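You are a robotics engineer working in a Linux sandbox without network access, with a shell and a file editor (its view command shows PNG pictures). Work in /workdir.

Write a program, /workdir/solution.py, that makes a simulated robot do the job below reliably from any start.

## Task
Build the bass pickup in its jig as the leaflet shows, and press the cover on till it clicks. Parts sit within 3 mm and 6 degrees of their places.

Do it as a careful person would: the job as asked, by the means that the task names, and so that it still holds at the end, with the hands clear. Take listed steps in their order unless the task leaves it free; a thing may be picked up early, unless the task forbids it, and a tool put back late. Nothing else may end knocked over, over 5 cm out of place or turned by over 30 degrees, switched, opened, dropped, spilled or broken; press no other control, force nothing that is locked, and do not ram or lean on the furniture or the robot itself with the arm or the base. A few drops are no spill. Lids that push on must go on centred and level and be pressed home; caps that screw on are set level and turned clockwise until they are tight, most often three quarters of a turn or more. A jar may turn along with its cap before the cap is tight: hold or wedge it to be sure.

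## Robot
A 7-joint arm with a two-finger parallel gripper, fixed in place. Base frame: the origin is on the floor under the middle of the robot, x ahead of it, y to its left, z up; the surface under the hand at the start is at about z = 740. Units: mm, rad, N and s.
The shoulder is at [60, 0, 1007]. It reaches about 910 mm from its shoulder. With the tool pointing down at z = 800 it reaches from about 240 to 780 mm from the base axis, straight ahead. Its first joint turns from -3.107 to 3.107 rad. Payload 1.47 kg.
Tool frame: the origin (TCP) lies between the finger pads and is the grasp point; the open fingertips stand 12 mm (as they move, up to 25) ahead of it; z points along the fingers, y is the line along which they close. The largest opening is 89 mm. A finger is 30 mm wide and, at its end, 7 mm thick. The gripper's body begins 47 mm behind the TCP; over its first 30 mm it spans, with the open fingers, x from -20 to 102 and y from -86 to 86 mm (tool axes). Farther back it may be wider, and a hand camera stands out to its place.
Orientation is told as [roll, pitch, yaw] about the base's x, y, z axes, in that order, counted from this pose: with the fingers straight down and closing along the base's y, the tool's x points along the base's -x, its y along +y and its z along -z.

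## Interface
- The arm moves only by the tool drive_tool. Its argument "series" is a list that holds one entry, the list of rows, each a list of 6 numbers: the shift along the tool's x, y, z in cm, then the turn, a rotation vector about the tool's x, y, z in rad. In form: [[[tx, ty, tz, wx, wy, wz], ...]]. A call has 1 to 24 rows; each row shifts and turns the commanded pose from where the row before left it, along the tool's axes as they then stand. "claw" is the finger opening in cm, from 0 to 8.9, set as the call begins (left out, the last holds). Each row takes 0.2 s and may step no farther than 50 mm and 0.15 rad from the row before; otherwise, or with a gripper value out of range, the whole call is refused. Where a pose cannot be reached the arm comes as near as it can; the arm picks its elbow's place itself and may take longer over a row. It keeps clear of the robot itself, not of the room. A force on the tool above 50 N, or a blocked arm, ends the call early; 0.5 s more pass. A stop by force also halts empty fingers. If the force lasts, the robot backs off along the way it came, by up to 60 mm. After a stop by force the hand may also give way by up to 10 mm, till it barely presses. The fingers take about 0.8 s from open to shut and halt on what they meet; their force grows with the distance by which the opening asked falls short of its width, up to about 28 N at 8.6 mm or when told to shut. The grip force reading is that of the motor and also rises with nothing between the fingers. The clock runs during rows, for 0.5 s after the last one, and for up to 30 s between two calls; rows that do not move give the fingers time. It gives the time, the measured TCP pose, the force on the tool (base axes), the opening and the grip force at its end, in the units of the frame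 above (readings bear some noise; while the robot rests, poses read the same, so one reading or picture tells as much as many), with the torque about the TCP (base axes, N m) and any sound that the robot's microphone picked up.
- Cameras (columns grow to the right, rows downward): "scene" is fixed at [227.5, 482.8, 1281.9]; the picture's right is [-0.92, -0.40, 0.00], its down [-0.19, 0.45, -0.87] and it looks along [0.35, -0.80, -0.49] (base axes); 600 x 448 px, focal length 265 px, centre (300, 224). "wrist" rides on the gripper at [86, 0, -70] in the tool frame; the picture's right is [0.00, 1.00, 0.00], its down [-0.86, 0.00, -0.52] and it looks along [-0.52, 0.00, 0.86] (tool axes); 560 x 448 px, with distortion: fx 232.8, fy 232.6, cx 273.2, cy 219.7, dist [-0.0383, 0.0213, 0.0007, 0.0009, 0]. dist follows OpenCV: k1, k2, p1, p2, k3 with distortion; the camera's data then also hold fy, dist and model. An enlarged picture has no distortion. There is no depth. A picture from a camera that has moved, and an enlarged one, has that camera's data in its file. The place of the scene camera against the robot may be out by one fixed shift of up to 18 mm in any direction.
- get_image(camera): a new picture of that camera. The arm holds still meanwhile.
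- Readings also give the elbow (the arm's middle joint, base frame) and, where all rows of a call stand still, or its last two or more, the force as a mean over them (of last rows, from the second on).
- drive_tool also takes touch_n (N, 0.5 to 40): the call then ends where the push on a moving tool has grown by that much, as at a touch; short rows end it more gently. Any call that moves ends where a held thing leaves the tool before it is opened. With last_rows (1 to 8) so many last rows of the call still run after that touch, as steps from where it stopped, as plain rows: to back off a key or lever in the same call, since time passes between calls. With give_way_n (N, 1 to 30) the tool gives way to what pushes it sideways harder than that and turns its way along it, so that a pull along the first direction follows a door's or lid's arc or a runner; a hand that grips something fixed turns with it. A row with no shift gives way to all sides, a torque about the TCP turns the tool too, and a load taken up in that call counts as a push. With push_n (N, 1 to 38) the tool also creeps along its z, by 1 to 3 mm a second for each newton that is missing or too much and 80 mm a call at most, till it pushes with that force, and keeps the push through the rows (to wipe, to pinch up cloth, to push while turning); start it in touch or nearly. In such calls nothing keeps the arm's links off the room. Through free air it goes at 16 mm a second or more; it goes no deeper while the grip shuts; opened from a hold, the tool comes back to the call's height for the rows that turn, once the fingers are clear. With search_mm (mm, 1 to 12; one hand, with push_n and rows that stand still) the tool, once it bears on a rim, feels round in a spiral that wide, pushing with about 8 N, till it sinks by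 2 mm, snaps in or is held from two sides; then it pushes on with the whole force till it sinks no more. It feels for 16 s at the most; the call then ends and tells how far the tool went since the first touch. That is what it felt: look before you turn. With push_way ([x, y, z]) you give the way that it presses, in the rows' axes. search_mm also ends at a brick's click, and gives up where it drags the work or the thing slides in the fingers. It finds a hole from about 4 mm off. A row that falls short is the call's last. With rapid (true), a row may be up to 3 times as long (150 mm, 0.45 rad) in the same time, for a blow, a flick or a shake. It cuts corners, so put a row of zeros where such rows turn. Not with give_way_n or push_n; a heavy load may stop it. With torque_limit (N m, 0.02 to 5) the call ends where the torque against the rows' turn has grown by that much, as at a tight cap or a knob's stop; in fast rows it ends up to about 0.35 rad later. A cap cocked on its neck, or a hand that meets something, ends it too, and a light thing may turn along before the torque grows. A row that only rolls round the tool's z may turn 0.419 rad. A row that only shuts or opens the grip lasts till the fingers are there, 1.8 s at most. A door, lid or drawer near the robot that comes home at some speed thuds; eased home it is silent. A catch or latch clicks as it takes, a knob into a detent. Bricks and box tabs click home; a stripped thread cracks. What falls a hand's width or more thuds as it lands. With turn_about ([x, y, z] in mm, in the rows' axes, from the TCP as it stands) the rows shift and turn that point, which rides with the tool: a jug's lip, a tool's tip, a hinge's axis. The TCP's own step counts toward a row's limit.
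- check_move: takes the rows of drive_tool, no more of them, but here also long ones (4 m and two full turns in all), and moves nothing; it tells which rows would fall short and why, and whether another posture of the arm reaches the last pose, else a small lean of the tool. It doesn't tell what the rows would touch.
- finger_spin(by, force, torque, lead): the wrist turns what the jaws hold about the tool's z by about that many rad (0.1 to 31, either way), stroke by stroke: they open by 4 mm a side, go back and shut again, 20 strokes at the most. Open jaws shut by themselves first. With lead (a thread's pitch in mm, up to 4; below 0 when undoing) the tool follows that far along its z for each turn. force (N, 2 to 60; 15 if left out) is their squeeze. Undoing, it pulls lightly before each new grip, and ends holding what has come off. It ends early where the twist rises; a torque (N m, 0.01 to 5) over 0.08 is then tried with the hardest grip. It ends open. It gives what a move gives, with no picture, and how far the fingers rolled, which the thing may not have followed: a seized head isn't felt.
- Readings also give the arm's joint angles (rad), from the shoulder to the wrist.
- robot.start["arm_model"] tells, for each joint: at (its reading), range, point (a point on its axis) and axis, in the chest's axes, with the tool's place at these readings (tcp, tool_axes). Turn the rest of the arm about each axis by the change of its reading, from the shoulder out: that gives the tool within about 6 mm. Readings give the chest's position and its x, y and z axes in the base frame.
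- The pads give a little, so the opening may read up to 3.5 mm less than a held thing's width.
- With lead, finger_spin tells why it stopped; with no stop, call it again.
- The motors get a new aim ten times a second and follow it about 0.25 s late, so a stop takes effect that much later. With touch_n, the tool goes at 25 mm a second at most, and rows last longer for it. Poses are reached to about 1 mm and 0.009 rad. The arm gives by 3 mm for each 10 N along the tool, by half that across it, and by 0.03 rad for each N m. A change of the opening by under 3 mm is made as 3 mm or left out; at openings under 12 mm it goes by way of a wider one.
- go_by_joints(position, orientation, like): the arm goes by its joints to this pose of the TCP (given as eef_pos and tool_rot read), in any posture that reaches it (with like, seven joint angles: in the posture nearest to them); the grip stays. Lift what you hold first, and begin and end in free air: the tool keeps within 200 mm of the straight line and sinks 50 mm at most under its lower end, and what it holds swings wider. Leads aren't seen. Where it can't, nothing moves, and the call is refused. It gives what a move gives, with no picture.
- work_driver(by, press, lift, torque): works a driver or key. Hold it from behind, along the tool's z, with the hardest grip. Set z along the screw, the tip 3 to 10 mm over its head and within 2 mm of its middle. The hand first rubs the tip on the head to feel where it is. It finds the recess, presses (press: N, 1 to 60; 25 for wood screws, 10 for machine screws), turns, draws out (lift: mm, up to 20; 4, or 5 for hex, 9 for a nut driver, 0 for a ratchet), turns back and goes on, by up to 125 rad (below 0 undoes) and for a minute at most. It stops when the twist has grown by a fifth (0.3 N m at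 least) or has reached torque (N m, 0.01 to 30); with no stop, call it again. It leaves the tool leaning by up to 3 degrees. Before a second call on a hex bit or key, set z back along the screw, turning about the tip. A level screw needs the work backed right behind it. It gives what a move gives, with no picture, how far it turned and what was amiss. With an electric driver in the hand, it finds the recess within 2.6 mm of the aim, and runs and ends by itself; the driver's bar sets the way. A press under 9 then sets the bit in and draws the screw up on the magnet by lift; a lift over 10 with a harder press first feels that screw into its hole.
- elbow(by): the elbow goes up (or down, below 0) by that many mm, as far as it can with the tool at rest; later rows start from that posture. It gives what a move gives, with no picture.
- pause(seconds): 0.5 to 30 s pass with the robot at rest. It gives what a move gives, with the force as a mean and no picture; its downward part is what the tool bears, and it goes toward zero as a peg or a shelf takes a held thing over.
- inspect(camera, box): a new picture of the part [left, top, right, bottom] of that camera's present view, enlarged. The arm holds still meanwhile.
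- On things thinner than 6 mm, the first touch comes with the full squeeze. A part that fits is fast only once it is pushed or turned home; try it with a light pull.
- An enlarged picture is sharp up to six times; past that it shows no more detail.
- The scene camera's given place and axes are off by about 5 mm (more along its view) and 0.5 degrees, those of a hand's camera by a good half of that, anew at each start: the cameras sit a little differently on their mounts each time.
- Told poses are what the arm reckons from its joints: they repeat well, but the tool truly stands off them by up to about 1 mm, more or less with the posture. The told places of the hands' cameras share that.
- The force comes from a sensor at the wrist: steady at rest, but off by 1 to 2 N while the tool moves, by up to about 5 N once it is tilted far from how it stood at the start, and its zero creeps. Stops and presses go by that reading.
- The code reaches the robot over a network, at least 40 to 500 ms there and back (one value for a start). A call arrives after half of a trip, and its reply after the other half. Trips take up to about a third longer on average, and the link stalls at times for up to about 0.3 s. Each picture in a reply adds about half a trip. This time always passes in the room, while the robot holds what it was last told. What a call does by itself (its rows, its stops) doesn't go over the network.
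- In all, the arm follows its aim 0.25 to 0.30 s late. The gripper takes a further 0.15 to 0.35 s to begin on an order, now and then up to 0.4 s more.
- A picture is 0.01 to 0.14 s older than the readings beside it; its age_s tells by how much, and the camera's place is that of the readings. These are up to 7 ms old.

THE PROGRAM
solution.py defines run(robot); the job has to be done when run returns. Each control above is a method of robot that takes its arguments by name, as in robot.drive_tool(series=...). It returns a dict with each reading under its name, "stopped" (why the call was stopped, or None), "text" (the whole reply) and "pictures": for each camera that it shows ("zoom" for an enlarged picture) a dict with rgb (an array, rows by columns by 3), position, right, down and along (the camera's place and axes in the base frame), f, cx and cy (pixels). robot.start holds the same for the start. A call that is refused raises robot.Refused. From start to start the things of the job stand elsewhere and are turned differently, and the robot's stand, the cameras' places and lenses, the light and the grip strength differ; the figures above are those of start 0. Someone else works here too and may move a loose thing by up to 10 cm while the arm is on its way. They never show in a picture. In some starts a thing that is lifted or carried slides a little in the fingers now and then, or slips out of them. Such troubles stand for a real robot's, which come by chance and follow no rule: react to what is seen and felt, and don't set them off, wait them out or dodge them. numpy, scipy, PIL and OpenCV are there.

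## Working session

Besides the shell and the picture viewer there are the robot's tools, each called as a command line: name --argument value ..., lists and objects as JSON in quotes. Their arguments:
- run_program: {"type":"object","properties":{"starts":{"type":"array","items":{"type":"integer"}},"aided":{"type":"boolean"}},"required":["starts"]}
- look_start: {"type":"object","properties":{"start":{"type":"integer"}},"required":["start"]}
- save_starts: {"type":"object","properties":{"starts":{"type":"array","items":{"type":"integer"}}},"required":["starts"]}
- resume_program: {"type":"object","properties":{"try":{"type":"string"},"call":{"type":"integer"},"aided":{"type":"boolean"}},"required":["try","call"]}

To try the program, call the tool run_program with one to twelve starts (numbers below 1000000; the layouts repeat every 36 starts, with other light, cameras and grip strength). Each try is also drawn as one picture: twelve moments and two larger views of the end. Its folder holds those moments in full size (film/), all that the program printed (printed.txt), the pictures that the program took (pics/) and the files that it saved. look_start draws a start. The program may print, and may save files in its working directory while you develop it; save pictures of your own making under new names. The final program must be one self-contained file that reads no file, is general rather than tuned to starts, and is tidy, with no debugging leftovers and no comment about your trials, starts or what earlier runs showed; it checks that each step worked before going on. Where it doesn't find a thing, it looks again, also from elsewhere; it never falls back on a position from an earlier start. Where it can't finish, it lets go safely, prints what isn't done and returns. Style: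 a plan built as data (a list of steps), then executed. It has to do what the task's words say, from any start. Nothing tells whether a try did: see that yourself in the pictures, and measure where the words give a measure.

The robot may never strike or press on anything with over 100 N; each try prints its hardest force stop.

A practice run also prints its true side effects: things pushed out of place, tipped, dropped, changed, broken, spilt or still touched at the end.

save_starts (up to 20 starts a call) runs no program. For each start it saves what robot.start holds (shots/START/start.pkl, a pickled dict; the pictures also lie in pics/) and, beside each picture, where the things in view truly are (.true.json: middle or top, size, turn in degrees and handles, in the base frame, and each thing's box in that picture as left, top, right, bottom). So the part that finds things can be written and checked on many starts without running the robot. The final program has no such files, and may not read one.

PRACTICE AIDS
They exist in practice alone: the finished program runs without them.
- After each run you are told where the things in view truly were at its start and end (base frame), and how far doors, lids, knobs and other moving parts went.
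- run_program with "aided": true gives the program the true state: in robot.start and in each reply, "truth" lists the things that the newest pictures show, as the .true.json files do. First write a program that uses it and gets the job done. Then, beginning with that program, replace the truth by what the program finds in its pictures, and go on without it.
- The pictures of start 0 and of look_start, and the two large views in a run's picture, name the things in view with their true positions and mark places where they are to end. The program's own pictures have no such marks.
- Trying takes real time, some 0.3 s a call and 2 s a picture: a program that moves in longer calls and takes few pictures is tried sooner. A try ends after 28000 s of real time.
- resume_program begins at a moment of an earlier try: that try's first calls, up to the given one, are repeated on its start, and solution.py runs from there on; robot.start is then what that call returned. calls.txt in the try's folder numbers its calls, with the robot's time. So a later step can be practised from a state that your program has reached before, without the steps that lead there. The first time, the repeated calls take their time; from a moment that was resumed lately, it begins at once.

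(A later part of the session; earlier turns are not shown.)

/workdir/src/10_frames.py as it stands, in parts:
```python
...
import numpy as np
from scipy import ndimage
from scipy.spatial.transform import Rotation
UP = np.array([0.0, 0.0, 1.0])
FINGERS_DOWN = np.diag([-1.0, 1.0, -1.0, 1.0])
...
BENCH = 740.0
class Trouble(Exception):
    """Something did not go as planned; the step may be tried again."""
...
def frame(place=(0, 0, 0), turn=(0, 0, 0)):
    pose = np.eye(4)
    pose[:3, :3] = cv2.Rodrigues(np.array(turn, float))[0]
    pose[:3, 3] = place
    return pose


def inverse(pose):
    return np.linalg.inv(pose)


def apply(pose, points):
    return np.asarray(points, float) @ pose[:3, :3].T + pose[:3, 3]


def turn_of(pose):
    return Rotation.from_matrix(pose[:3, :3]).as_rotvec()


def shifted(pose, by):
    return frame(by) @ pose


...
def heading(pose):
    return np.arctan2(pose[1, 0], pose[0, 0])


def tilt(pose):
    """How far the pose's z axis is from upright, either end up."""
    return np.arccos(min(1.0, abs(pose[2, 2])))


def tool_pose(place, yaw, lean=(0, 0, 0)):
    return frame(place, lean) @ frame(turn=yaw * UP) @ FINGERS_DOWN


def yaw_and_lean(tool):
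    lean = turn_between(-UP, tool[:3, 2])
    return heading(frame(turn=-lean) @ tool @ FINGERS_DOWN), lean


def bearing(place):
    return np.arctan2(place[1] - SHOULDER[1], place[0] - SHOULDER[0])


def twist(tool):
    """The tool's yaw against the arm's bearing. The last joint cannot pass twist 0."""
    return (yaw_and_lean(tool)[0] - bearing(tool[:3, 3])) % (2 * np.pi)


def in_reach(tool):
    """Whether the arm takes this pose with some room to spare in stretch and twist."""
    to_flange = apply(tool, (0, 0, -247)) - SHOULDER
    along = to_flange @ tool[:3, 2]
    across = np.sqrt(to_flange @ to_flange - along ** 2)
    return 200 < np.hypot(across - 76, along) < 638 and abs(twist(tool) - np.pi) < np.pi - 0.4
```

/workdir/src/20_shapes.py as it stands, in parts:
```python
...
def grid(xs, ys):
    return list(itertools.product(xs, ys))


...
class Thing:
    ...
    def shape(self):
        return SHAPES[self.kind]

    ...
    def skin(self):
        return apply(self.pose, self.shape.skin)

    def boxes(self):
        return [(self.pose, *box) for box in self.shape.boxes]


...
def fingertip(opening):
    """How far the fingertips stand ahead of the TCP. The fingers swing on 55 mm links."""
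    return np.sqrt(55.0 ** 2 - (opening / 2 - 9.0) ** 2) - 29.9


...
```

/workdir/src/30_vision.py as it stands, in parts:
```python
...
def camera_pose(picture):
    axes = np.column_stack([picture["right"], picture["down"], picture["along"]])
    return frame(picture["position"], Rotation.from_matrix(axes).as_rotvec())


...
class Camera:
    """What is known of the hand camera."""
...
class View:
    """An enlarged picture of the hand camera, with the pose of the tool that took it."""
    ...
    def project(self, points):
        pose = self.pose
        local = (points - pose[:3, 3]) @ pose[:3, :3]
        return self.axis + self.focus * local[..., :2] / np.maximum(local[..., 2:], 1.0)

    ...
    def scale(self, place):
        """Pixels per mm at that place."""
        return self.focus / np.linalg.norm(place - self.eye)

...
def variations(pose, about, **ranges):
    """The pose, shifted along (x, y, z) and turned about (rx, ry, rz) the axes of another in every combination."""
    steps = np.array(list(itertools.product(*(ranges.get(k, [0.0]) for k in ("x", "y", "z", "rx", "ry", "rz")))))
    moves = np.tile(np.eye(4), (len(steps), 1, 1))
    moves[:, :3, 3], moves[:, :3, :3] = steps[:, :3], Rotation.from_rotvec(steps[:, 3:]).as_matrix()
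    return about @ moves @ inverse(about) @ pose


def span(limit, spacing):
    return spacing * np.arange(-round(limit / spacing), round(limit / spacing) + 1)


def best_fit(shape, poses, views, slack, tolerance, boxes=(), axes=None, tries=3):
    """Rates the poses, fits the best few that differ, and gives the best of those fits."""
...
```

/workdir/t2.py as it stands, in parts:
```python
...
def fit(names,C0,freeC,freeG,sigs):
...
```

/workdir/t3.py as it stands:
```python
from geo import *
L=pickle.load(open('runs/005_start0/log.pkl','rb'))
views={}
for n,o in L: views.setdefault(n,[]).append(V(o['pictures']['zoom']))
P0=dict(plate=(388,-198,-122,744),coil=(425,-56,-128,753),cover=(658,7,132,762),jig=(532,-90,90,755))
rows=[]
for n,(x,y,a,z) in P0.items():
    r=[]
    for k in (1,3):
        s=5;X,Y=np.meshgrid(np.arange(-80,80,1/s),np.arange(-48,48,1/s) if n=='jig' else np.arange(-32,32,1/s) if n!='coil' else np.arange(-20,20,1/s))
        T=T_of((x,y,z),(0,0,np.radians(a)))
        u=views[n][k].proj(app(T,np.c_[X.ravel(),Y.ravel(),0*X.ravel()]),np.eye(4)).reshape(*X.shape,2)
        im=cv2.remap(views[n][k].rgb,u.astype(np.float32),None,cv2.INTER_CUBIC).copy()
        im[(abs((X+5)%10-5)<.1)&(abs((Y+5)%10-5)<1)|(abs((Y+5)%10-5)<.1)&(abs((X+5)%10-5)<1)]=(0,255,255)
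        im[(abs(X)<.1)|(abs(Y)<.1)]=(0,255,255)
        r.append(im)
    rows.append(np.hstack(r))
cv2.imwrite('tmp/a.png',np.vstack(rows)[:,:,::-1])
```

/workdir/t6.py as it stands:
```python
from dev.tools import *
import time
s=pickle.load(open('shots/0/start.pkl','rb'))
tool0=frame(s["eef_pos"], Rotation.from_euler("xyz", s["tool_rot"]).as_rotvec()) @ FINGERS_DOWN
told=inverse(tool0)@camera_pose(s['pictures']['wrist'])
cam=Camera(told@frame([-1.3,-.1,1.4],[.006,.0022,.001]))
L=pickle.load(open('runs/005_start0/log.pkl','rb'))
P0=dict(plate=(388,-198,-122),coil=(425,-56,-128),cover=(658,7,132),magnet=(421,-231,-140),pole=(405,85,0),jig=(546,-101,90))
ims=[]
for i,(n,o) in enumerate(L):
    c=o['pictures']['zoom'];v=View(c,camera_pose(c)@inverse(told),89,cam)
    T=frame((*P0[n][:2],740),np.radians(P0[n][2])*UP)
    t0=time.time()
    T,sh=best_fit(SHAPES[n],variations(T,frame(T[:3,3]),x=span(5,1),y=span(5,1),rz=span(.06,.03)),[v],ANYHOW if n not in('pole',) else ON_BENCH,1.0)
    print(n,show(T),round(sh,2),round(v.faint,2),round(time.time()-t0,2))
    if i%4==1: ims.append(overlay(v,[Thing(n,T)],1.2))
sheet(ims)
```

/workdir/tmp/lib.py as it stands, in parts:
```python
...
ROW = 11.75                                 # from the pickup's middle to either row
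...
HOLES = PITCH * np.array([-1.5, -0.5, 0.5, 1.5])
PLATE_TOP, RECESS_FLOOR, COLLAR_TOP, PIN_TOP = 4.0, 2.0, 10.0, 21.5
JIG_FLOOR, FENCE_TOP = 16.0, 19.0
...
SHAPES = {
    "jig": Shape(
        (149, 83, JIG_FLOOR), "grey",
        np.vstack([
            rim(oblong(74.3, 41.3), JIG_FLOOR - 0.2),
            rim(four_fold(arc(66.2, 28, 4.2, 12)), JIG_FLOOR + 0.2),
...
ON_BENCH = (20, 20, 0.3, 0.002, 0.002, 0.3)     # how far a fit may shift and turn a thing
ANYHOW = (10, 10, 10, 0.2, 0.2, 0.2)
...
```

View /workdir/start0/pics/000_scene.png

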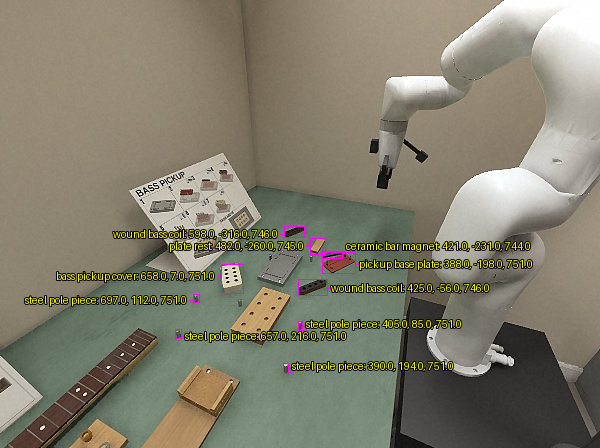

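```bash
cd /workdir && python3 layouts.py > /dev/null; cat t4.py; python3 - <<'E'
import pickle
L=pickle.load(open('runs/008_start4/log.pkl','rb'))
print(L[0][1].keys()); print(L[0][1]['text'] if 'text' in L[0][1] else '')
for t in L[6][2]: print(t)
E
```

```text
from geo import *
import sys
for run in sys.argv[1:]:
  L=pickle.load(open(f'runs/{run}/log.pkl','rb'))
  t=L[0][1];vs=[V(o['pictures']['zoom']) for n,o in L if n=='cover']
  for v in vs: v.f0=v.f;v.c0=v.c.copy()
  for freeF,freeG in((0,0),(1,0),(0,1),(1,1)):
    G=dict(a=49,b=26,r=6,h=22,p=19,py=11.75,hr=5.6);keys=list(G)
    x0=np.r_[np.zeros(9),t['centre'][:2],740,np.radians(t['yaw'])*50,list(G.values())];x=x0.copy()
    pw=np.r_[[.3]*3,[3]*3,[.3 if freeF else 1e3]*3,.1,.1,.1,.1,[.3 if freeG else 1e3]*7];pw[13+3]=1e3
    def un(x):
        for v in vs: v.f=v.f0*(1+x[6]/100); v.c=v.c0+x[7:9]*v.f0/232.8
        return T_of(x[:3],x[3:6]/100),T_of(x[9:12],(0,0,x[12]/50)),cover(dict(zip(keys,x[13:])))
    for sig in(8,6,5,3,2,2):
        C,T,M=un(x);ms=[match(v,C,M,T,sig) for v in vs]
        def res(x):
            C,T,M=un(x);return np.concatenate([((v.proj(app(T,M[ok,:3]),C)-q[ok])*nn[ok]).sum(1) for v,(ok,q,nn,_) in zip(vs,ms)])
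        for it in range(3):
            r=res(x);J=np.array([(res(x+e*1e-4)-r)/1e-4 for e in np.eye(len(x))]).T;w=1/(1+(r/(sig/3))**2)
            x=x-np.linalg.solve(J.T@(J*w[:,None])+np.diag(pw**2),J.T@(w*r)+pw**2*(x-x0))
    print(run,'C',x[:6],'f,c',x[6:9],'pose',x[9:12],'G',x[13:].round(2),'med',np.median(abs(r)).round(2))
  # per-view 6dof residual poses
  C,T,M=un(x)
  for v in vs:
    y=np.zeros(6)
    for sig in(3,2,2):
        ok,q,nn,_=match(v,C,M,T@T_of(y[:3],y[3:]/100),sig)
        f=lambda y:((v.proj(app(T@T_of(y[:3],y[3:]/100),M[ok,:3]),C)-q[ok])*nn[ok]).sum(1)
        s=least_squares(f,y,loss='cauchy',f_scale=.5);y=s.x
    print('   ',T[:3,:3]@y[:3],y[3:],np.median(abs(s.fun)).round(2),ok.sum())
dict_keys(['stopped', 'text', 'time', 'eef_pos', 'tool_rot', 'wrist_force', 'torque', 'opening', 'finger_force', 'joint angles', 'elbow', 'chest position', 'chest axes', 'truth', 'arm_model'])
time: 0.0
eef_pos: [452.2, 203.5, 1082.3]
tool_rot: [-0.002, -0.001, 0.0]
wrist_force: [0.0, 0.0, 0.0]
torque: [0.0, 0.0, 0.0]
opening: 88.8
finger_force: 0.0
joint angles: [0.55, -0.126, -0.066, 1.848, -0.01, 1.419, -2.655]
elbow: [74.9, 5.0, 1303.9]
chest position: [0.0, 0.1, 1006.9]
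chest axes: [[1.0, 0.0004, 0.0], [-0.0004, 1.0, 0.0], [0.0, 0.0, 1.0]]
{'name': 'pickup base plate', 'centre': [548.0, -271.0, 751.0], 'size': [100.0, 54.0, 22.0], 'yaw': -44.0, 'tilt': 0, 'foot_top_z': [740.0, 761.0]}
{'name': 'ceramic bar magnet', 'centre': [638.0, 132.0, 744.0], 'size': [72.0, 12.0, 8.0], 'yaw': -136.0, 'tilt': 0, 'foot_top_z': [740.0, 748.0]}
{'name': 'wound bass coil', 'centre': [671.0, -132.0, 746.0], 'size': [90.0, 22.0, 13.0], 'yaw': -91.0, 'tilt': 0, 'foot_top_z': [740.0, 753.0]}
{'name': 'wound bass coil', 'centre': [681.0, -242.0, 746.0], 'size': [90.0, 22.0, 13.0], 'yaw': -156.0, 'tilt': 0, 'foot_top_z': [740.0, 753.0]}
{'name': 'steel pole piece', 'centre': [600.0, -30.0, 751.0], 'size': [10.0, 10.0, 23.0], 'yaw': 31.0, 'tilt': 0, 'foot_top_z': [740.0, 763.0]}
{'name': 'steel pole piece', 'centre': [722.0, 73.0, 751.0], 'size': [10.0, 10.0, 23.0], 'yaw': 23.0, 'tilt': 0, 'foot_top_z': [740.0, 763.0]}
{'name': 'steel pole piece', 'centre': [670.0, 288.0, 751.0], 'size': [10.0, 10.0, 23.0], 'yaw': 123.0, 'tilt': 0, 'foot_top_z': [740.0, 763.0]}
{'name': 'steel pole piece', 'centre': [420.0, -8.0, 751.0], 'size': [10.0, 10.0, 23.0], 'yaw': -58.0, 'tilt': 0, 'foot_top_z': [740.0, 763.0]}
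{'name': 'steel pole piece', 'centre': [631.0, -31.0, 751.0], 'size': [10.0, 10.0, 23.0], 'yaw': 64.0, 'tilt': 0, 'foot_top_z': [740.0, 763.0]}
{'name': 'steel pole piece', 'centre': [462.0, 25.0, 751.0], 'size': [10.0, 10.0, 23.0], 'yaw': 65.0, 'tilt': 0, 'foot_top_z': [740.0, 763.0]}
{'name': 'steel pole piece', 'centre': [672.0, 38.0, 751.0], 'size': [10.0, 10.0, 23.0], 'yaw': -62.0, 'tilt': 0, 'foot_top_z': [740.0, 763.0]}
{'name': 'steel pole piece', 'centre': [584.0, 227.0, 751.0], 'size': [10.0, 10.0, 23.0], 'yaw': -31.0, 'tilt': 0, 'foot_top_z': [740.0, 763.0]}
{'name': 'bass pickup cover', 'centre': [324.0, 207.0, 751.0], 'size': [98.0, 52.0, 22.0], 'yaw': 55.0, 'tilt': 0, 'foot_top_z': [740.0, 762.0]}
{'name': 'pickup leaflet', 'centre': [874.0, -37.0, 873.0], 'size': [420.0, 193.0, 265.0], 'yaw': -90.0, 'tilt': 0, 'foot_top_z': [740.0, 1005.0]}
{'name': 'pole piece stand', 'centre': [507.0, 185.0, 748.0], 'size': [152.0, 84.0, 17.0], 'yaw': -90.0, 'tilt': 0, 'foot_top_z': [740.0, 757.0]}
{'name': 'plate rest', 'centre': [482.0, -160.0, 745.0], 'size': [80.0, 28.0, 10.0], 'yaw': -90.0, 'tilt': 0, 'foot_top_z': [740.0, 750.0]}
```

View /workdir/tmp/layouts.png

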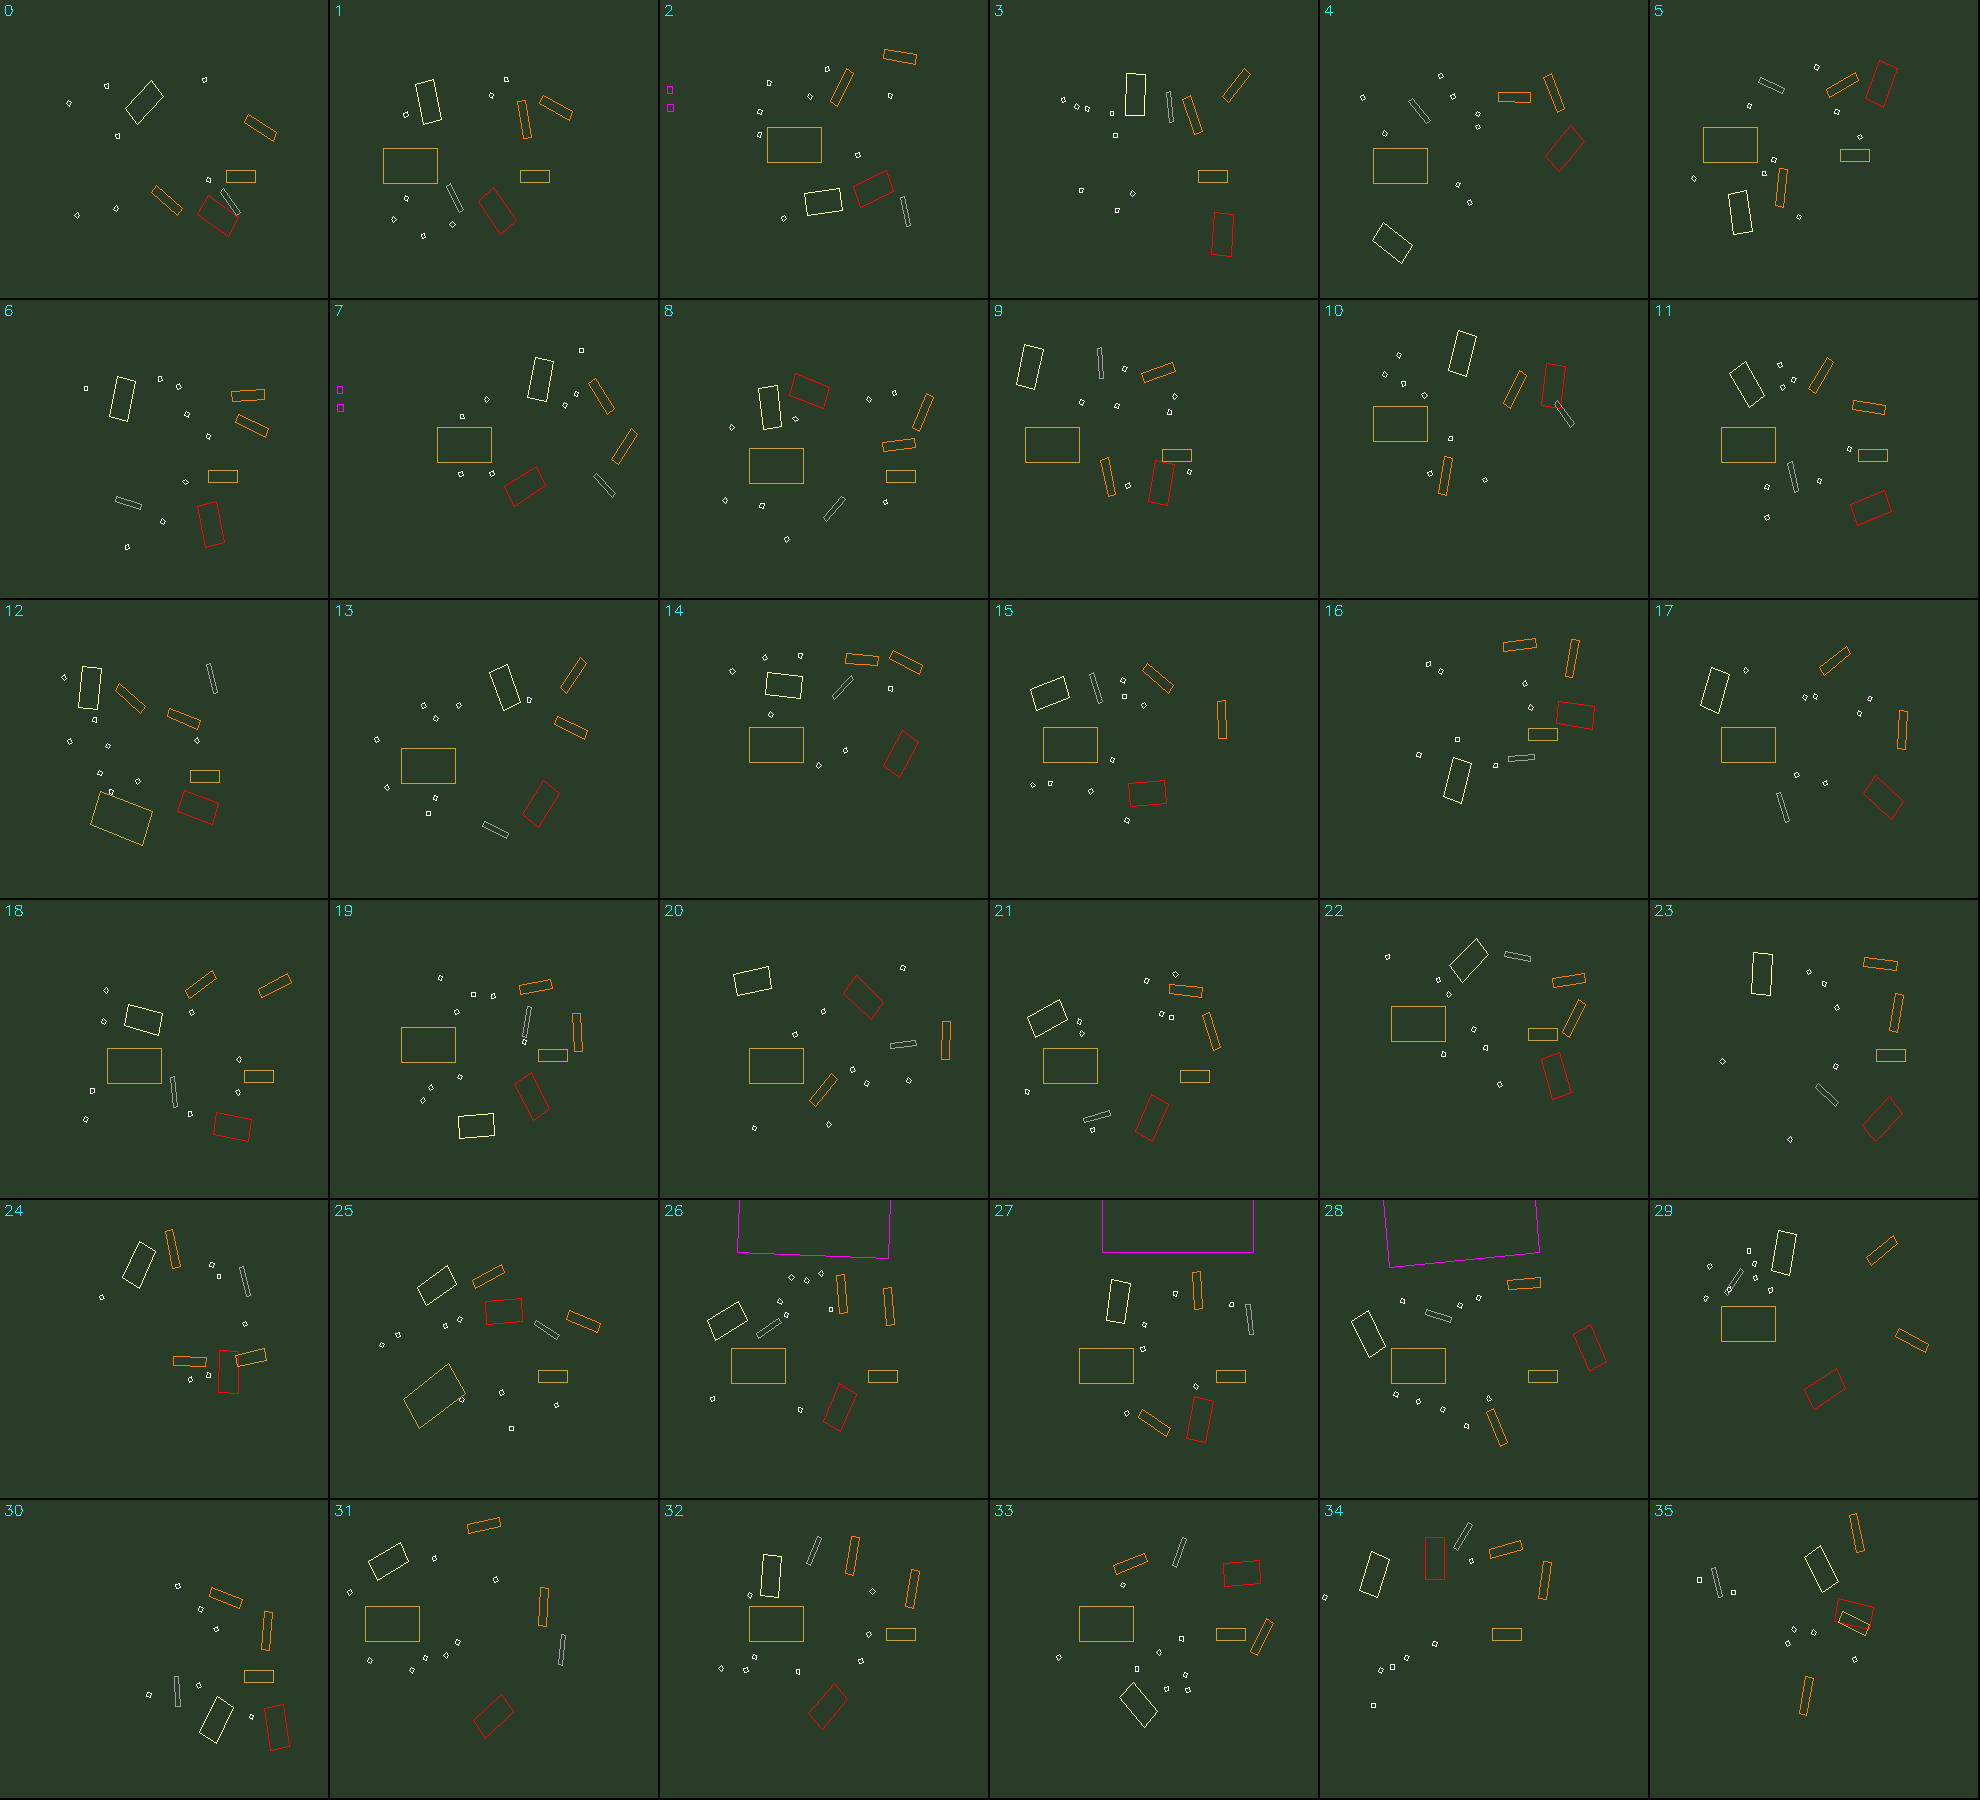

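```bash
cd /workdir && mkdir -p old && mv t1.py t2.py t3.py t4.py t5.py t6.py geo.py base.py old/ 2>/dev/null
cat > src/40_hand.py <<'E'


# ---------------------------------------------------------------- the arm

TRAVEL = BENCH + 115.0      # at this height the TCP and what it holds pass over everything on the bench


class Hand:
    """The arm with its gripper and its camera."""

    def __init__(self, robot):
        self.robot = robot
        self.read(robot.start)
        picture = robot.start["pictures"]["wrist"]
        self.told_mount = inverse(self.pose) @ camera_pose(picture)
        self.camera = Camera(self.told_mount)
        self.focus, self.axis = picture["f"], np.array([picture["cx"], picture["cy"]])
        self.picture_size = np.array(picture["rgb"].shape[1::-1])

    def read(self, reply):
        self.reply, self.opening = reply, reply["opening"]
        self.pose = frame(reply["eef_pos"], Rotation.from_euler("xyz", reply["tool_rot"]).as_rotvec()) @ FINGERS_DOWN
        self.force = np.array(reply.get("mean force", reply["wrist_force"]))

    @property
    def place(self):
        return self.pose[:3, 3]

    def drive(self, rows, **options):
        """Runs the rows and tells why they were cut short, if they were."""
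        for first in range(0, len(rows), 24):
            self.read(self.robot.drive_tool(series=[np.array(rows[first:first + 24]).tolist()], **options))
            if self.reply["stopped"]:
                break
        return self.reply["stopped"]

    def rows_through(self, goals, stride):
        """Rows along straight lines, turning the way round that the last joint allows."""
        wound = np.pi - self.reply["joint angles"][6]
        twists = [wound + (twist(self.pose) - wound + np.pi) % (2 * np.pi) - np.pi, *map(twist, goals)]
        corners = [np.r_[pose[:3, 3], turn + bearing(pose[:3, 3]), yaw_and_lean(pose)[1]]
                   for pose, turn in zip([self.pose, *goals], twists)]
        poses = [self.pose]
        for a, b in zip(corners, corners[1:]):
            count = int(max(np.linalg.norm((b - a)[:3]) / stride, (abs(b - a)[3] + np.linalg.norm((b - a)[4:])) / 0.14)) + 1
            poses += [tool_pose(p[:3], p[3], p[4:]) for p in np.linspace(a, b, count + 1)[1:]]
        return [np.r_[move[:3, 3] / 10, turn_of(move)] for move in (inverse(a) @ b for a, b in zip(poses, poses[1:]))]

    def go(self, *goals, stride=40.0, **options):
        """Moves through free air and checks that it has arrived."""
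        for _ in range(3):
            stopped = self.drive([*self.rows_through(goals, stride), np.zeros(6)], **options)
            if stopped:
                raise Trouble(f"the arm was stopped: {stopped}")
            miss = inverse(goals[-1]) @ self.pose
            if np.linalg.norm(miss[:3, 3]) < 2.0 and np.linalg.norm(turn_of(miss)) < 0.02:
                return
            goals = goals[-1:]
        raise Trouble("the arm does not get there")

    def travel(self, goal, **options):
        """Up, across and down."""
        stops = []
        if np.linalg.norm((goal - self.pose)[:2]) > 8:
            stops = [shifted(pose, (TRAVEL - pose[2, 3]) * UP) for pose in (self.pose, goal) if pose[2, 3] < TRAVEL - 5]
        self.go(*stops, goal, **options)

    def shift(self, by, stride=10.0, **options):
        """Shifts the commanded pose, which keeps a fine setting as it is."""
        count = int(np.linalg.norm(by) / stride) + 1
        return self.drive([np.r_[by @ self.pose[:3, :3] / count / 10, 0, 0, 0]] * count + [np.zeros(6)], **options)

    def touch(self, by, force=3.0):
        """Creeps on until it touches something, and tells whether it did."""
        return bool(self.shift(by, stride=max(1.5, np.linalg.norm(by) / 22), touch_n=force))

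    def grip(self, opening):
        self.drive([np.zeros(6)] * 2, claw=np.clip(opening, 0, 89) / 10)

    def picture(self, centre, width):
        """An enlarged picture about that pixel."""
        half = self.picture_size / self.picture_size[0] * np.clip(width, 94, self.picture_size[0]) / 2
        centre = np.clip(centre, half, self.picture_size - half)
        box = np.rint([*(centre - half), *(centre + half)]).astype(int).tolist()
        picture = self.robot.inspect(camera="wrist", box=box)["pictures"]["zoom"]
        return View(picture, camera_pose(picture) @ inverse(self.told_mount), self.opening, self.camera)

    def look(self, points, margin=8.0):
        """An enlarged picture that shows the points with a margin (mm) around them."""
        local = apply(inverse(self.pose @ self.camera.mount), points)
        pixels = self.axis + self.focus * local[:, :2] / local[:, 2:]
        extent = np.ptp(pixels, axis=0) + 2 * margin * self.focus / local[:, 2].mean()
        return self.picture((pixels.min(0) + pixels.max(0)) / 2, (extent / self.picture_size).max() * self.picture_size[0])
E
cat > src/50_calibration.py <<'E'


# ---------------------------------------------------------------- the camera's true seat

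def calibrate(hand, jig):
    """Looks at the jig from several sides to find out how the camera sits on the gripper."""
    corners = np.array([(x, y, JIG_FLOOR) for x, y in grid((-60, 60), (-35, 35))])
    sights = []
    for yaw, back, side, height in ((1.5, 0, 0, 75), (1.0, 0, 0, 75), (0.5, 0, 0, 75),
                                    (0.5, 50, 40, 170), (0.5, -30, -50, 120)):
        hand.travel(tool_pose(jig.centre + height * UP, yaw * np.pi) @ frame((back, side, 0)))
        view = hand.look(jig.skin(), 10)
        guesses = variations(jig.pose, jig.pose, x=span(9, 1), y=span(9, 1), rz=span(0.04, 0.02))
        pose, share = best_fit(jig.shape, guesses, [view], ANYHOW, 1.2)
        note("calibration", view, [Thing("jig", pose)], share)
        if share > 0.5:
            sights.append((view, view.project(apply(pose, corners))))
    if len(sights) < 4:
        raise Trouble("the jig is not plain enough to set the camera by")

    def trial(change):
        hand.camera.mount = hand.told_mount @ frame(change[:3], change[3:6] / 200)
        return jig.pose @ frame((*change[6:8], 0), (0, 0, change[8] / 60))

    def misses(change):
        places = apply(trial(change), corners)
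        return np.concatenate([0.02 * change[:6], *((view.project(places) - pixels).ravel() / view.scale(jig.centre)
                                                    for view, pixels in sights)])

    result = least_squares(misses, np.zeros(9), loss="soft_l1", f_scale=0.3)
    jig.pose = trial(result.x)
    print("calibration", result.x.round(2), np.abs(result.fun[6:]).reshape(-1, 8).max(1).round(2))
E
sed -i 's/^from scipy import ndimage$/from scipy import ndimage\nfrom scipy.optimize import least_squares/' src/10_frames.py
cat > dev/hooks.py <<'E'


# ================================================================ dev hooks
import pickle, time as _time
np.set_printoptions(precision=2, suppress=True, linewidth=170)
LOG = []
TRUTH = {}
KINDS = {'pickup base plate': 'plate', 'ceramic bar magnet': 'magnet', 'wound bass coil': 'coil', 'steel pole piece': 'pole',
         'bass pickup cover': 'cover', 'plate rest': 'rest', 'pole piece stand': 'stand'}
def show(T): return f"{T[:3,3]} yaw {np.degrees(heading(T)):.1f} tilt {np.degrees(tilt(T)):.1f}"
def note(tag, view, things=(), share=None):
    LOG.append(dict(tag=tag, png=cv2.imencode('.png', view.rgb)[1], f=view.focus, axis=view.axis, tool=view.tool, mount=view.camera.mount,
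                    tint=view.camera.bench_tint, fingers=view.fingers, things=[(t.kind, t.pose.copy()) for t in things], share=share))
def dump(): pickle.dump(LOG, open('log.pkl', 'wb'))
class Spy:
    def __init__(self, robot):
        self.robot, self.start, self.Refused, self.truth, self.calls = robot, robot.start, robot.Refused, robot.start.get('truth'), 0
    def __getattr__(self, name):
        def call(**kw):
            self.calls += 1
            o = getattr(self.robot, name)(**kw)
            if o.get('truth'): self.truth = o['truth']
            return o
        return call
def from_truth(t):
    k = KINDS[t['name']]
    return Thing(k, frame((*t['centre'][:2], t['foot_top_z'][0]), np.radians(t['yaw']) * UP))
E
cat > dev/mech1.py <<'E'
def say(h, tag):
    print(f"[{h.robot.calls}] {tag}: {h.place} ypr {np.array(h.reply['tool_rot'])*1000} F {h.force} open {h.opening} | {h.reply['stopped']}", {k:v for k,v in h.reply.items() if 'sound' in k or 'heard' in k})
def measure(h, t, reach=3, slack=ON_BENCH, boxes=(), tag='look'):
    v = h.look(t.skin(), 8)
    g = variations(t.pose, t.pose, x=span(reach, .7), y=span(reach, .7), rz=span(0 if t.shape.round else .03, .015))
    t.pose, s = best_fit(t.shape, g, [v], slack, 0.8, boxes)
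    note(tag, v, [t], s); print(' ', tag, t.kind, show(t.pose), round(s, 2))
    return v
def settle(h, goal):
    for i in range(4):
        e = inverse(h.pose) @ goal
        print('   settle', (goal - h.pose)[:3, 3], turn_of(e) * 1000)
        if np.abs(e[:2, 3]).max() < .25 and np.abs(turn_of(e)).max() < .005: break
        h.drive([np.r_[e[:3, 3] / 10, turn_of(e)], np.zeros(6)])
def pick(h, t, depth, extra=10):
    L, W, H = t.shape.size
    z = BENCH + H - depth + fingertip(W)
    c = [tool_pose((*t.pose[:2, 3], z), heading(t.pose) + k * np.pi) for k in (0, 1)]
    if t.shape.round: c = [tool_pose((*t.pose[:2, 3], z), np.pi / 2)]
    g = min(c, key=lambda g: (not in_reach(g), abs(twist(g) - 2)))
    h.travel(shifted(g, 45 * UP), claw=(W + extra) / 10)
    measure(h, t)
    yaw = yaw_and_lean(g)[0]
    if not t.shape.round: yaw += (heading(t.pose) - yaw + np.pi / 2) % np.pi - np.pi / 2
    g = tool_pose((*t.pose[:2, 3], z), yaw)
    h.go(shifted(g, 25 * UP))
    h.touch(g[:3, 3] - h.place); say(h, 'down')
    h.grip(0); say(h, 'grip')
    hold = inverse(h.pose) @ t.pose
    hold[1, 3] = 0
    hold[:3, :3] = FINGERS_DOWN[:3, :3]
    h.shift(40 * UP); say(h, 'lift')
    return hold
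def put(h, t, hold, goal, hover, others=(), drop=0):
    h.travel(shifted(goal, hover * UP) @ inverse(hold))
    t.pose = h.pose @ hold
    v = h.look(np.vstack([t.skin(), apply(goal, t.shape.skin)]), 10)
    p, s = fit(t.shape, t.pose, [v], (3, .3, .5, .01, .03, .01), 1.5, axes=h.pose)
    hold2 = inverse(v.tool) @ p
    print('  hold', hold[:3, 3], '->', hold2[:3, 3], turn_of(inverse(hold) @ hold2) * 1000, round(s, 2))
    t.pose = p; shown = [t]
    for o in others:
        p, s = fit(o.shape, o.pose, [v], ON_BENCH, 1., boxes=t.boxes())
        print('  target', o.kind, (p - o.pose)[:3, 3], turn_of(inverse(o.pose) @ p) * 1000, round(s, 2)); shown.append(Thing(o.kind, p))
    note('hover', v, shown)
    aim = goal @ inverse(hold2)
    h.go(shifted(aim, hover * UP)); settle(h, shifted(aim, hover * UP))
    h.touch((aim[2, 3] - h.place[2] + (drop or -2)) * UP); say(h, 'touch')
    print('  left', h.place - aim[:3, 3])
    if h.place[2] - aim[2, 3] > drop + 1.2:
        h.drive([np.zeros(6)] * 2, push_n=8, search_mm=2); say(h, 'search'); print(h.reply['text'][-300:])
        print('  left', h.place - aim[:3, 3])
    h.grip(t.shape.size[1] + 8); say(h, 'let go')
    h.shift(45 * UP); say(h, 'up')
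    t.pose = goal
    measure(h, t, 1.5, ANYHOW if not t.shape.round else (2, 2, 2, .02, .02, .02), tag='placed')
    print('  against goal', (t.pose - goal)[:3, 3], turn_of(inverse(goal) @ t.pose) * 1000)
def run(robot):
    robot = Spy(robot); h = Hand(robot)
    try:
        T = {}
        for x, y in ((450, -200), (450, 150), (620, 150), (620, -200)):
            h.travel(tool_pose((x, y, 1000), np.pi / 2)); h.picture(np.array([273, 150]), 560)
            for t in robot.truth:
                if t['name'] in KINDS: T[(t['name'], tuple(t['centre']))] = from_truth(t)
        P = {k: [t for t in T.values() if t.kind == k] for k in SHAPES}
        print({k: len(v) for k, v in P.items()})
        jig = Thing('jig', frame(P['rest'][0].pose[:3, 3] + (64, 159, 0), np.pi / 2 * UP))
        calibrate(h, jig); print('jig', show(jig.pose))
        h.travel(tool_pose(jig.pose[:3, 3] + 50 * UP, np.pi / 2), claw=0); h.touch(-15 * UP); say(h, 'jig floor'); h.shift(30 * UP)
        plate, magnet, cover = P['plate'][0], P['magnet'][0], P['cover'][0]
        put(h, plate, pick(h, plate, 3.2), jig.pose @ frame(JIG_FLOOR * UP), 10, [jig])
        base = frame((*plate.pose[:2, 3], BENCH + JIG_FLOOR), heading(plate.pose) * UP); plate.pose = base
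        put(h, magnet, pick(h, magnet, 5), base @ frame(RECESS_FLOOR * UP), 10, [plate])
        for c, side in zip(P['coil'], (-1, 1)):
            put(h, c, pick(h, c, 4.5), base @ frame((0, side * ROW, COLLAR_TOP)), 16, [plate], drop=5.5 if side > 0 else 0)
        for p, (side, x) in zip(P['pole'], grid((-1, 1), HOLES)):
            put(h, p, pick(h, p, 7), base @ frame((x, side * ROW, PLATE_TOP)), 25, [P['coil'][side > 0]], drop=4.5)
        hold = pick(h, cover, 12)
        put(h, cover, hold, base @ frame(PLATE_TOP * UP), 28, P['coil'])
        h.grip(38); h.go(tool_pose(base[:3, 3] + (26 + 8 + fingertip(38)) * UP, np.pi / 2))
        h.touch(-10 * UP); say(h, 'on cover')
        for f in (10, 20, 30):
            h.drive([np.zeros(6)] * 6, push_n=f); say(h, f'push {f}'); print(h.reply['text'][-200:])
        h.shift(50 * UP); h.grip(80); measure(h, cover, 1.5, ANYHOW)
    finally:
        dump()
E
cat > dev/build.sh <<'E'
#!/bin/bash
cd /workdir; cat src/*.py dev/hooks.py "$@" > solution.py; python3 -m py_compile solution.py && wc -l solution.py
E
chmod +x dev/build.sh; dev/build.sh dev/mech1.py
```

```text
728 solution.py
```

run_program --starts '[6]' --aided true

```text
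start 6: the program crashed; ended at 173 s after 81 calls; force stops 0; side effects: none; picture: runs/009_start6/film.png
truly, at the start (base frame, mm): pickup base plate middle [368.0, -178.0, 751.0], turned 12.0 degrees; ceramic bar magnet middle [419.0, 52.0, 744.0], turned -106.0 degrees; wound bass coil middle [603.0, -291.0, 746.0], turned 68.0 degrees; wound bass coil middle [675.0, -281.0, 746.0], turned -87.0 degrees; steel pole piece middle [469.0, -107.0, 751.0], turned 40.0 degrees; steel pole piece middle [715.0, -37.0, 751.0], turned -81.0 degrees; steel pole piece middle [630.0, -112.0, 751.0], turned -29.0 degrees; steel pole piece middle [691.0, 169.0, 751.0], turned -179.0 degrees; steel pole piece middle [374.0, -44.0, 751.0], turned 141.0 degrees; steel pole piece middle [578.0, -171.0, 751.0], turned 65.0 degrees; steel pole piece middle [314.0, 55.0, 751.0], turned 13.0 degrees; steel pole piece middle [696.0, -88.0, 751.0], turned 119.0 degrees; bass pickup cover middle [666.0, 68.0, 751.0], turned 167.0 degrees; plate rest middle [482.0, -210.0, 745.0], turned -90.0 degrees
truly, at the end (base frame, mm): pickup base plate middle [547.0, -50.0, 767.0], turned 90.0 degrees; ceramic bar magnet middle [547.0, -49.0, 762.0], turned -90.0 degrees; wound bass coil middle [559.0, -50.0, 772.0], turned 90.0 degrees; wound bass coil middle [520.0, -36.0, 767.0], turned -116.0 degrees; steel pole piece middle [469.0, -107.0, 751.0], turned 40.0 degrees; steel pole piece middle [715.0, -37.0, 751.0], turned -81.0 degrees; steel pole piece middle [630.0, -112.0, 751.0], turned -29.0 degrees; steel pole piece middle [691.0, 169.0, 751.0], turned -179.0 degrees; steel pole piece middle [374.0, -44.0, 751.0], turned 141.0 degrees; steel pole piece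 middle [578.0, -171.0, 751.0], turned 65.0 degrees; steel pole piece middle [314.0, 55.0, 751.0], turned 13.0 degrees; steel pole piece middle [696.0, -88.0, 751.0], turned 119.0 degrees; bass pickup cover middle [666.0, 68.0, 751.0], turned 167.0 degrees; plate rest middle [482.0, -210.0, 745.0], turned -90.0 degrees; pole piece stand middle [507.0, 135.0, 748.0], turned -90.0 degrees; pickup leaflet middle [858.0, -106.0, 873.0], turned -97.0 degrees
1  0.16  0.19] [ 1.58 -1.28 -1.86]
[70] touch: [556.9 -49.4 811.6] ypr [   5.  -24. 1541.] F [ 0.2 -0.1  0.4] open 22.0 | stopped in row 5: the force on the tool changed by as much as was asked; the commanded pose now lies on the row's line, as far along as the tool got {}
  left [ 0.71  0.64 11.91]
[71] search: [559.  -50.8 799.4] ypr [  -3.   -2. 1555.] F [-0.1   0.08  6.06] open 22.0 | stopped in row 2: it sank and bears again, or is held from two sides; the commanded pose is now the measured one {}
e tool's z of: [2.269, -5.236]
the tool went since the first touch: [2.0, -1.2, -12.1]
chest position: [-0.0, -0.1, 1007.0]
chest axes: [[1.0, 0.0, 0.0], [0.0, 1.0, 0.0], [0.0, 0.0, 1.0]]
stopped in row 2: it sank and bears again, or is held from two sides; the commanded pose is now the measured one
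  left [ 2.81 -0.76 -0.29]
[72] let go: [559.  -50.8 799.5] ypr [  -3.   -2. 1555.] F [0.14 0.14 0.08] open 31.2 | None {}
[73] up: [559.2 -51.4 844.3] ypr [  -3.   -2. 1555.] F [ 0.2 -0.2  0.2] open 31.2 | None {}
  placed coil [558.6  -48.81 763.02] yaw 88.2 tilt 0.7 0.88
  against goal [ 1.2   0.07 -2.98] [ 1.5  11.84 -1.  ]
  look coil [ 674.32 -283.34  739.81] yaw -88.2 tilt 0.0 0.49
[78] down: [ 673.9 -283.2  775. ] ypr [   0.   -2. 1608.] F [0. 0. 0.] open 31.2 | None {}
[79] grip: [ 673.8 -283.4  775.2] ypr [  -2.    2. 1607.] F [0.08 0.1  0.43] open 22.0 | None {}
[80] lift: [ 673.9 -283.3  814.5] ypr [  -2.    3. 1607.] F [ 0.  -0.1 -0.6] open 22.0 | None {}
Traceback (most recent call last):
  File "solution.py", line 717, in run
    put(h, c, pick(h, c, 4.5), base @ frame((0, side * ROW, COLLAR_TOP)), 16, [plate], drop=5.5 if side > 0 else 0)
    ~~~^^^^^^^^^^^^^^^^^^^^^^^^^^^^^^^^^^^^^^^^^^^^^^^^^^^^^^^^^^^^^^^^^^^^^^^^^^^^^^^^^^^^^^^^^^^^^^^^^^^^^^^^^^^^
  File "solution.py", line 676, in put
    h.travel(shifted(goal, hover * UP) @ inverse(hold))
    ~~~~~~~~^^^^^^^^^^^^^^^^^^^^^^^^^^^^^^^^^^^^^^^^^^^
  File "solution.py", line 555, in travel
    self.go(*stops, goal, **options)
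    ~~~~~~~^^^^^^^^^^^^^^^^^^^^^^^^^
  File "solution.py", line 543, in go
    raise Trouble(f"the arm was stopped: {stopped}")
<run_path>.Trouble: the arm was stopped: stopped in row 11: the held thing left the tool; the commanded pose is now the measured one
```

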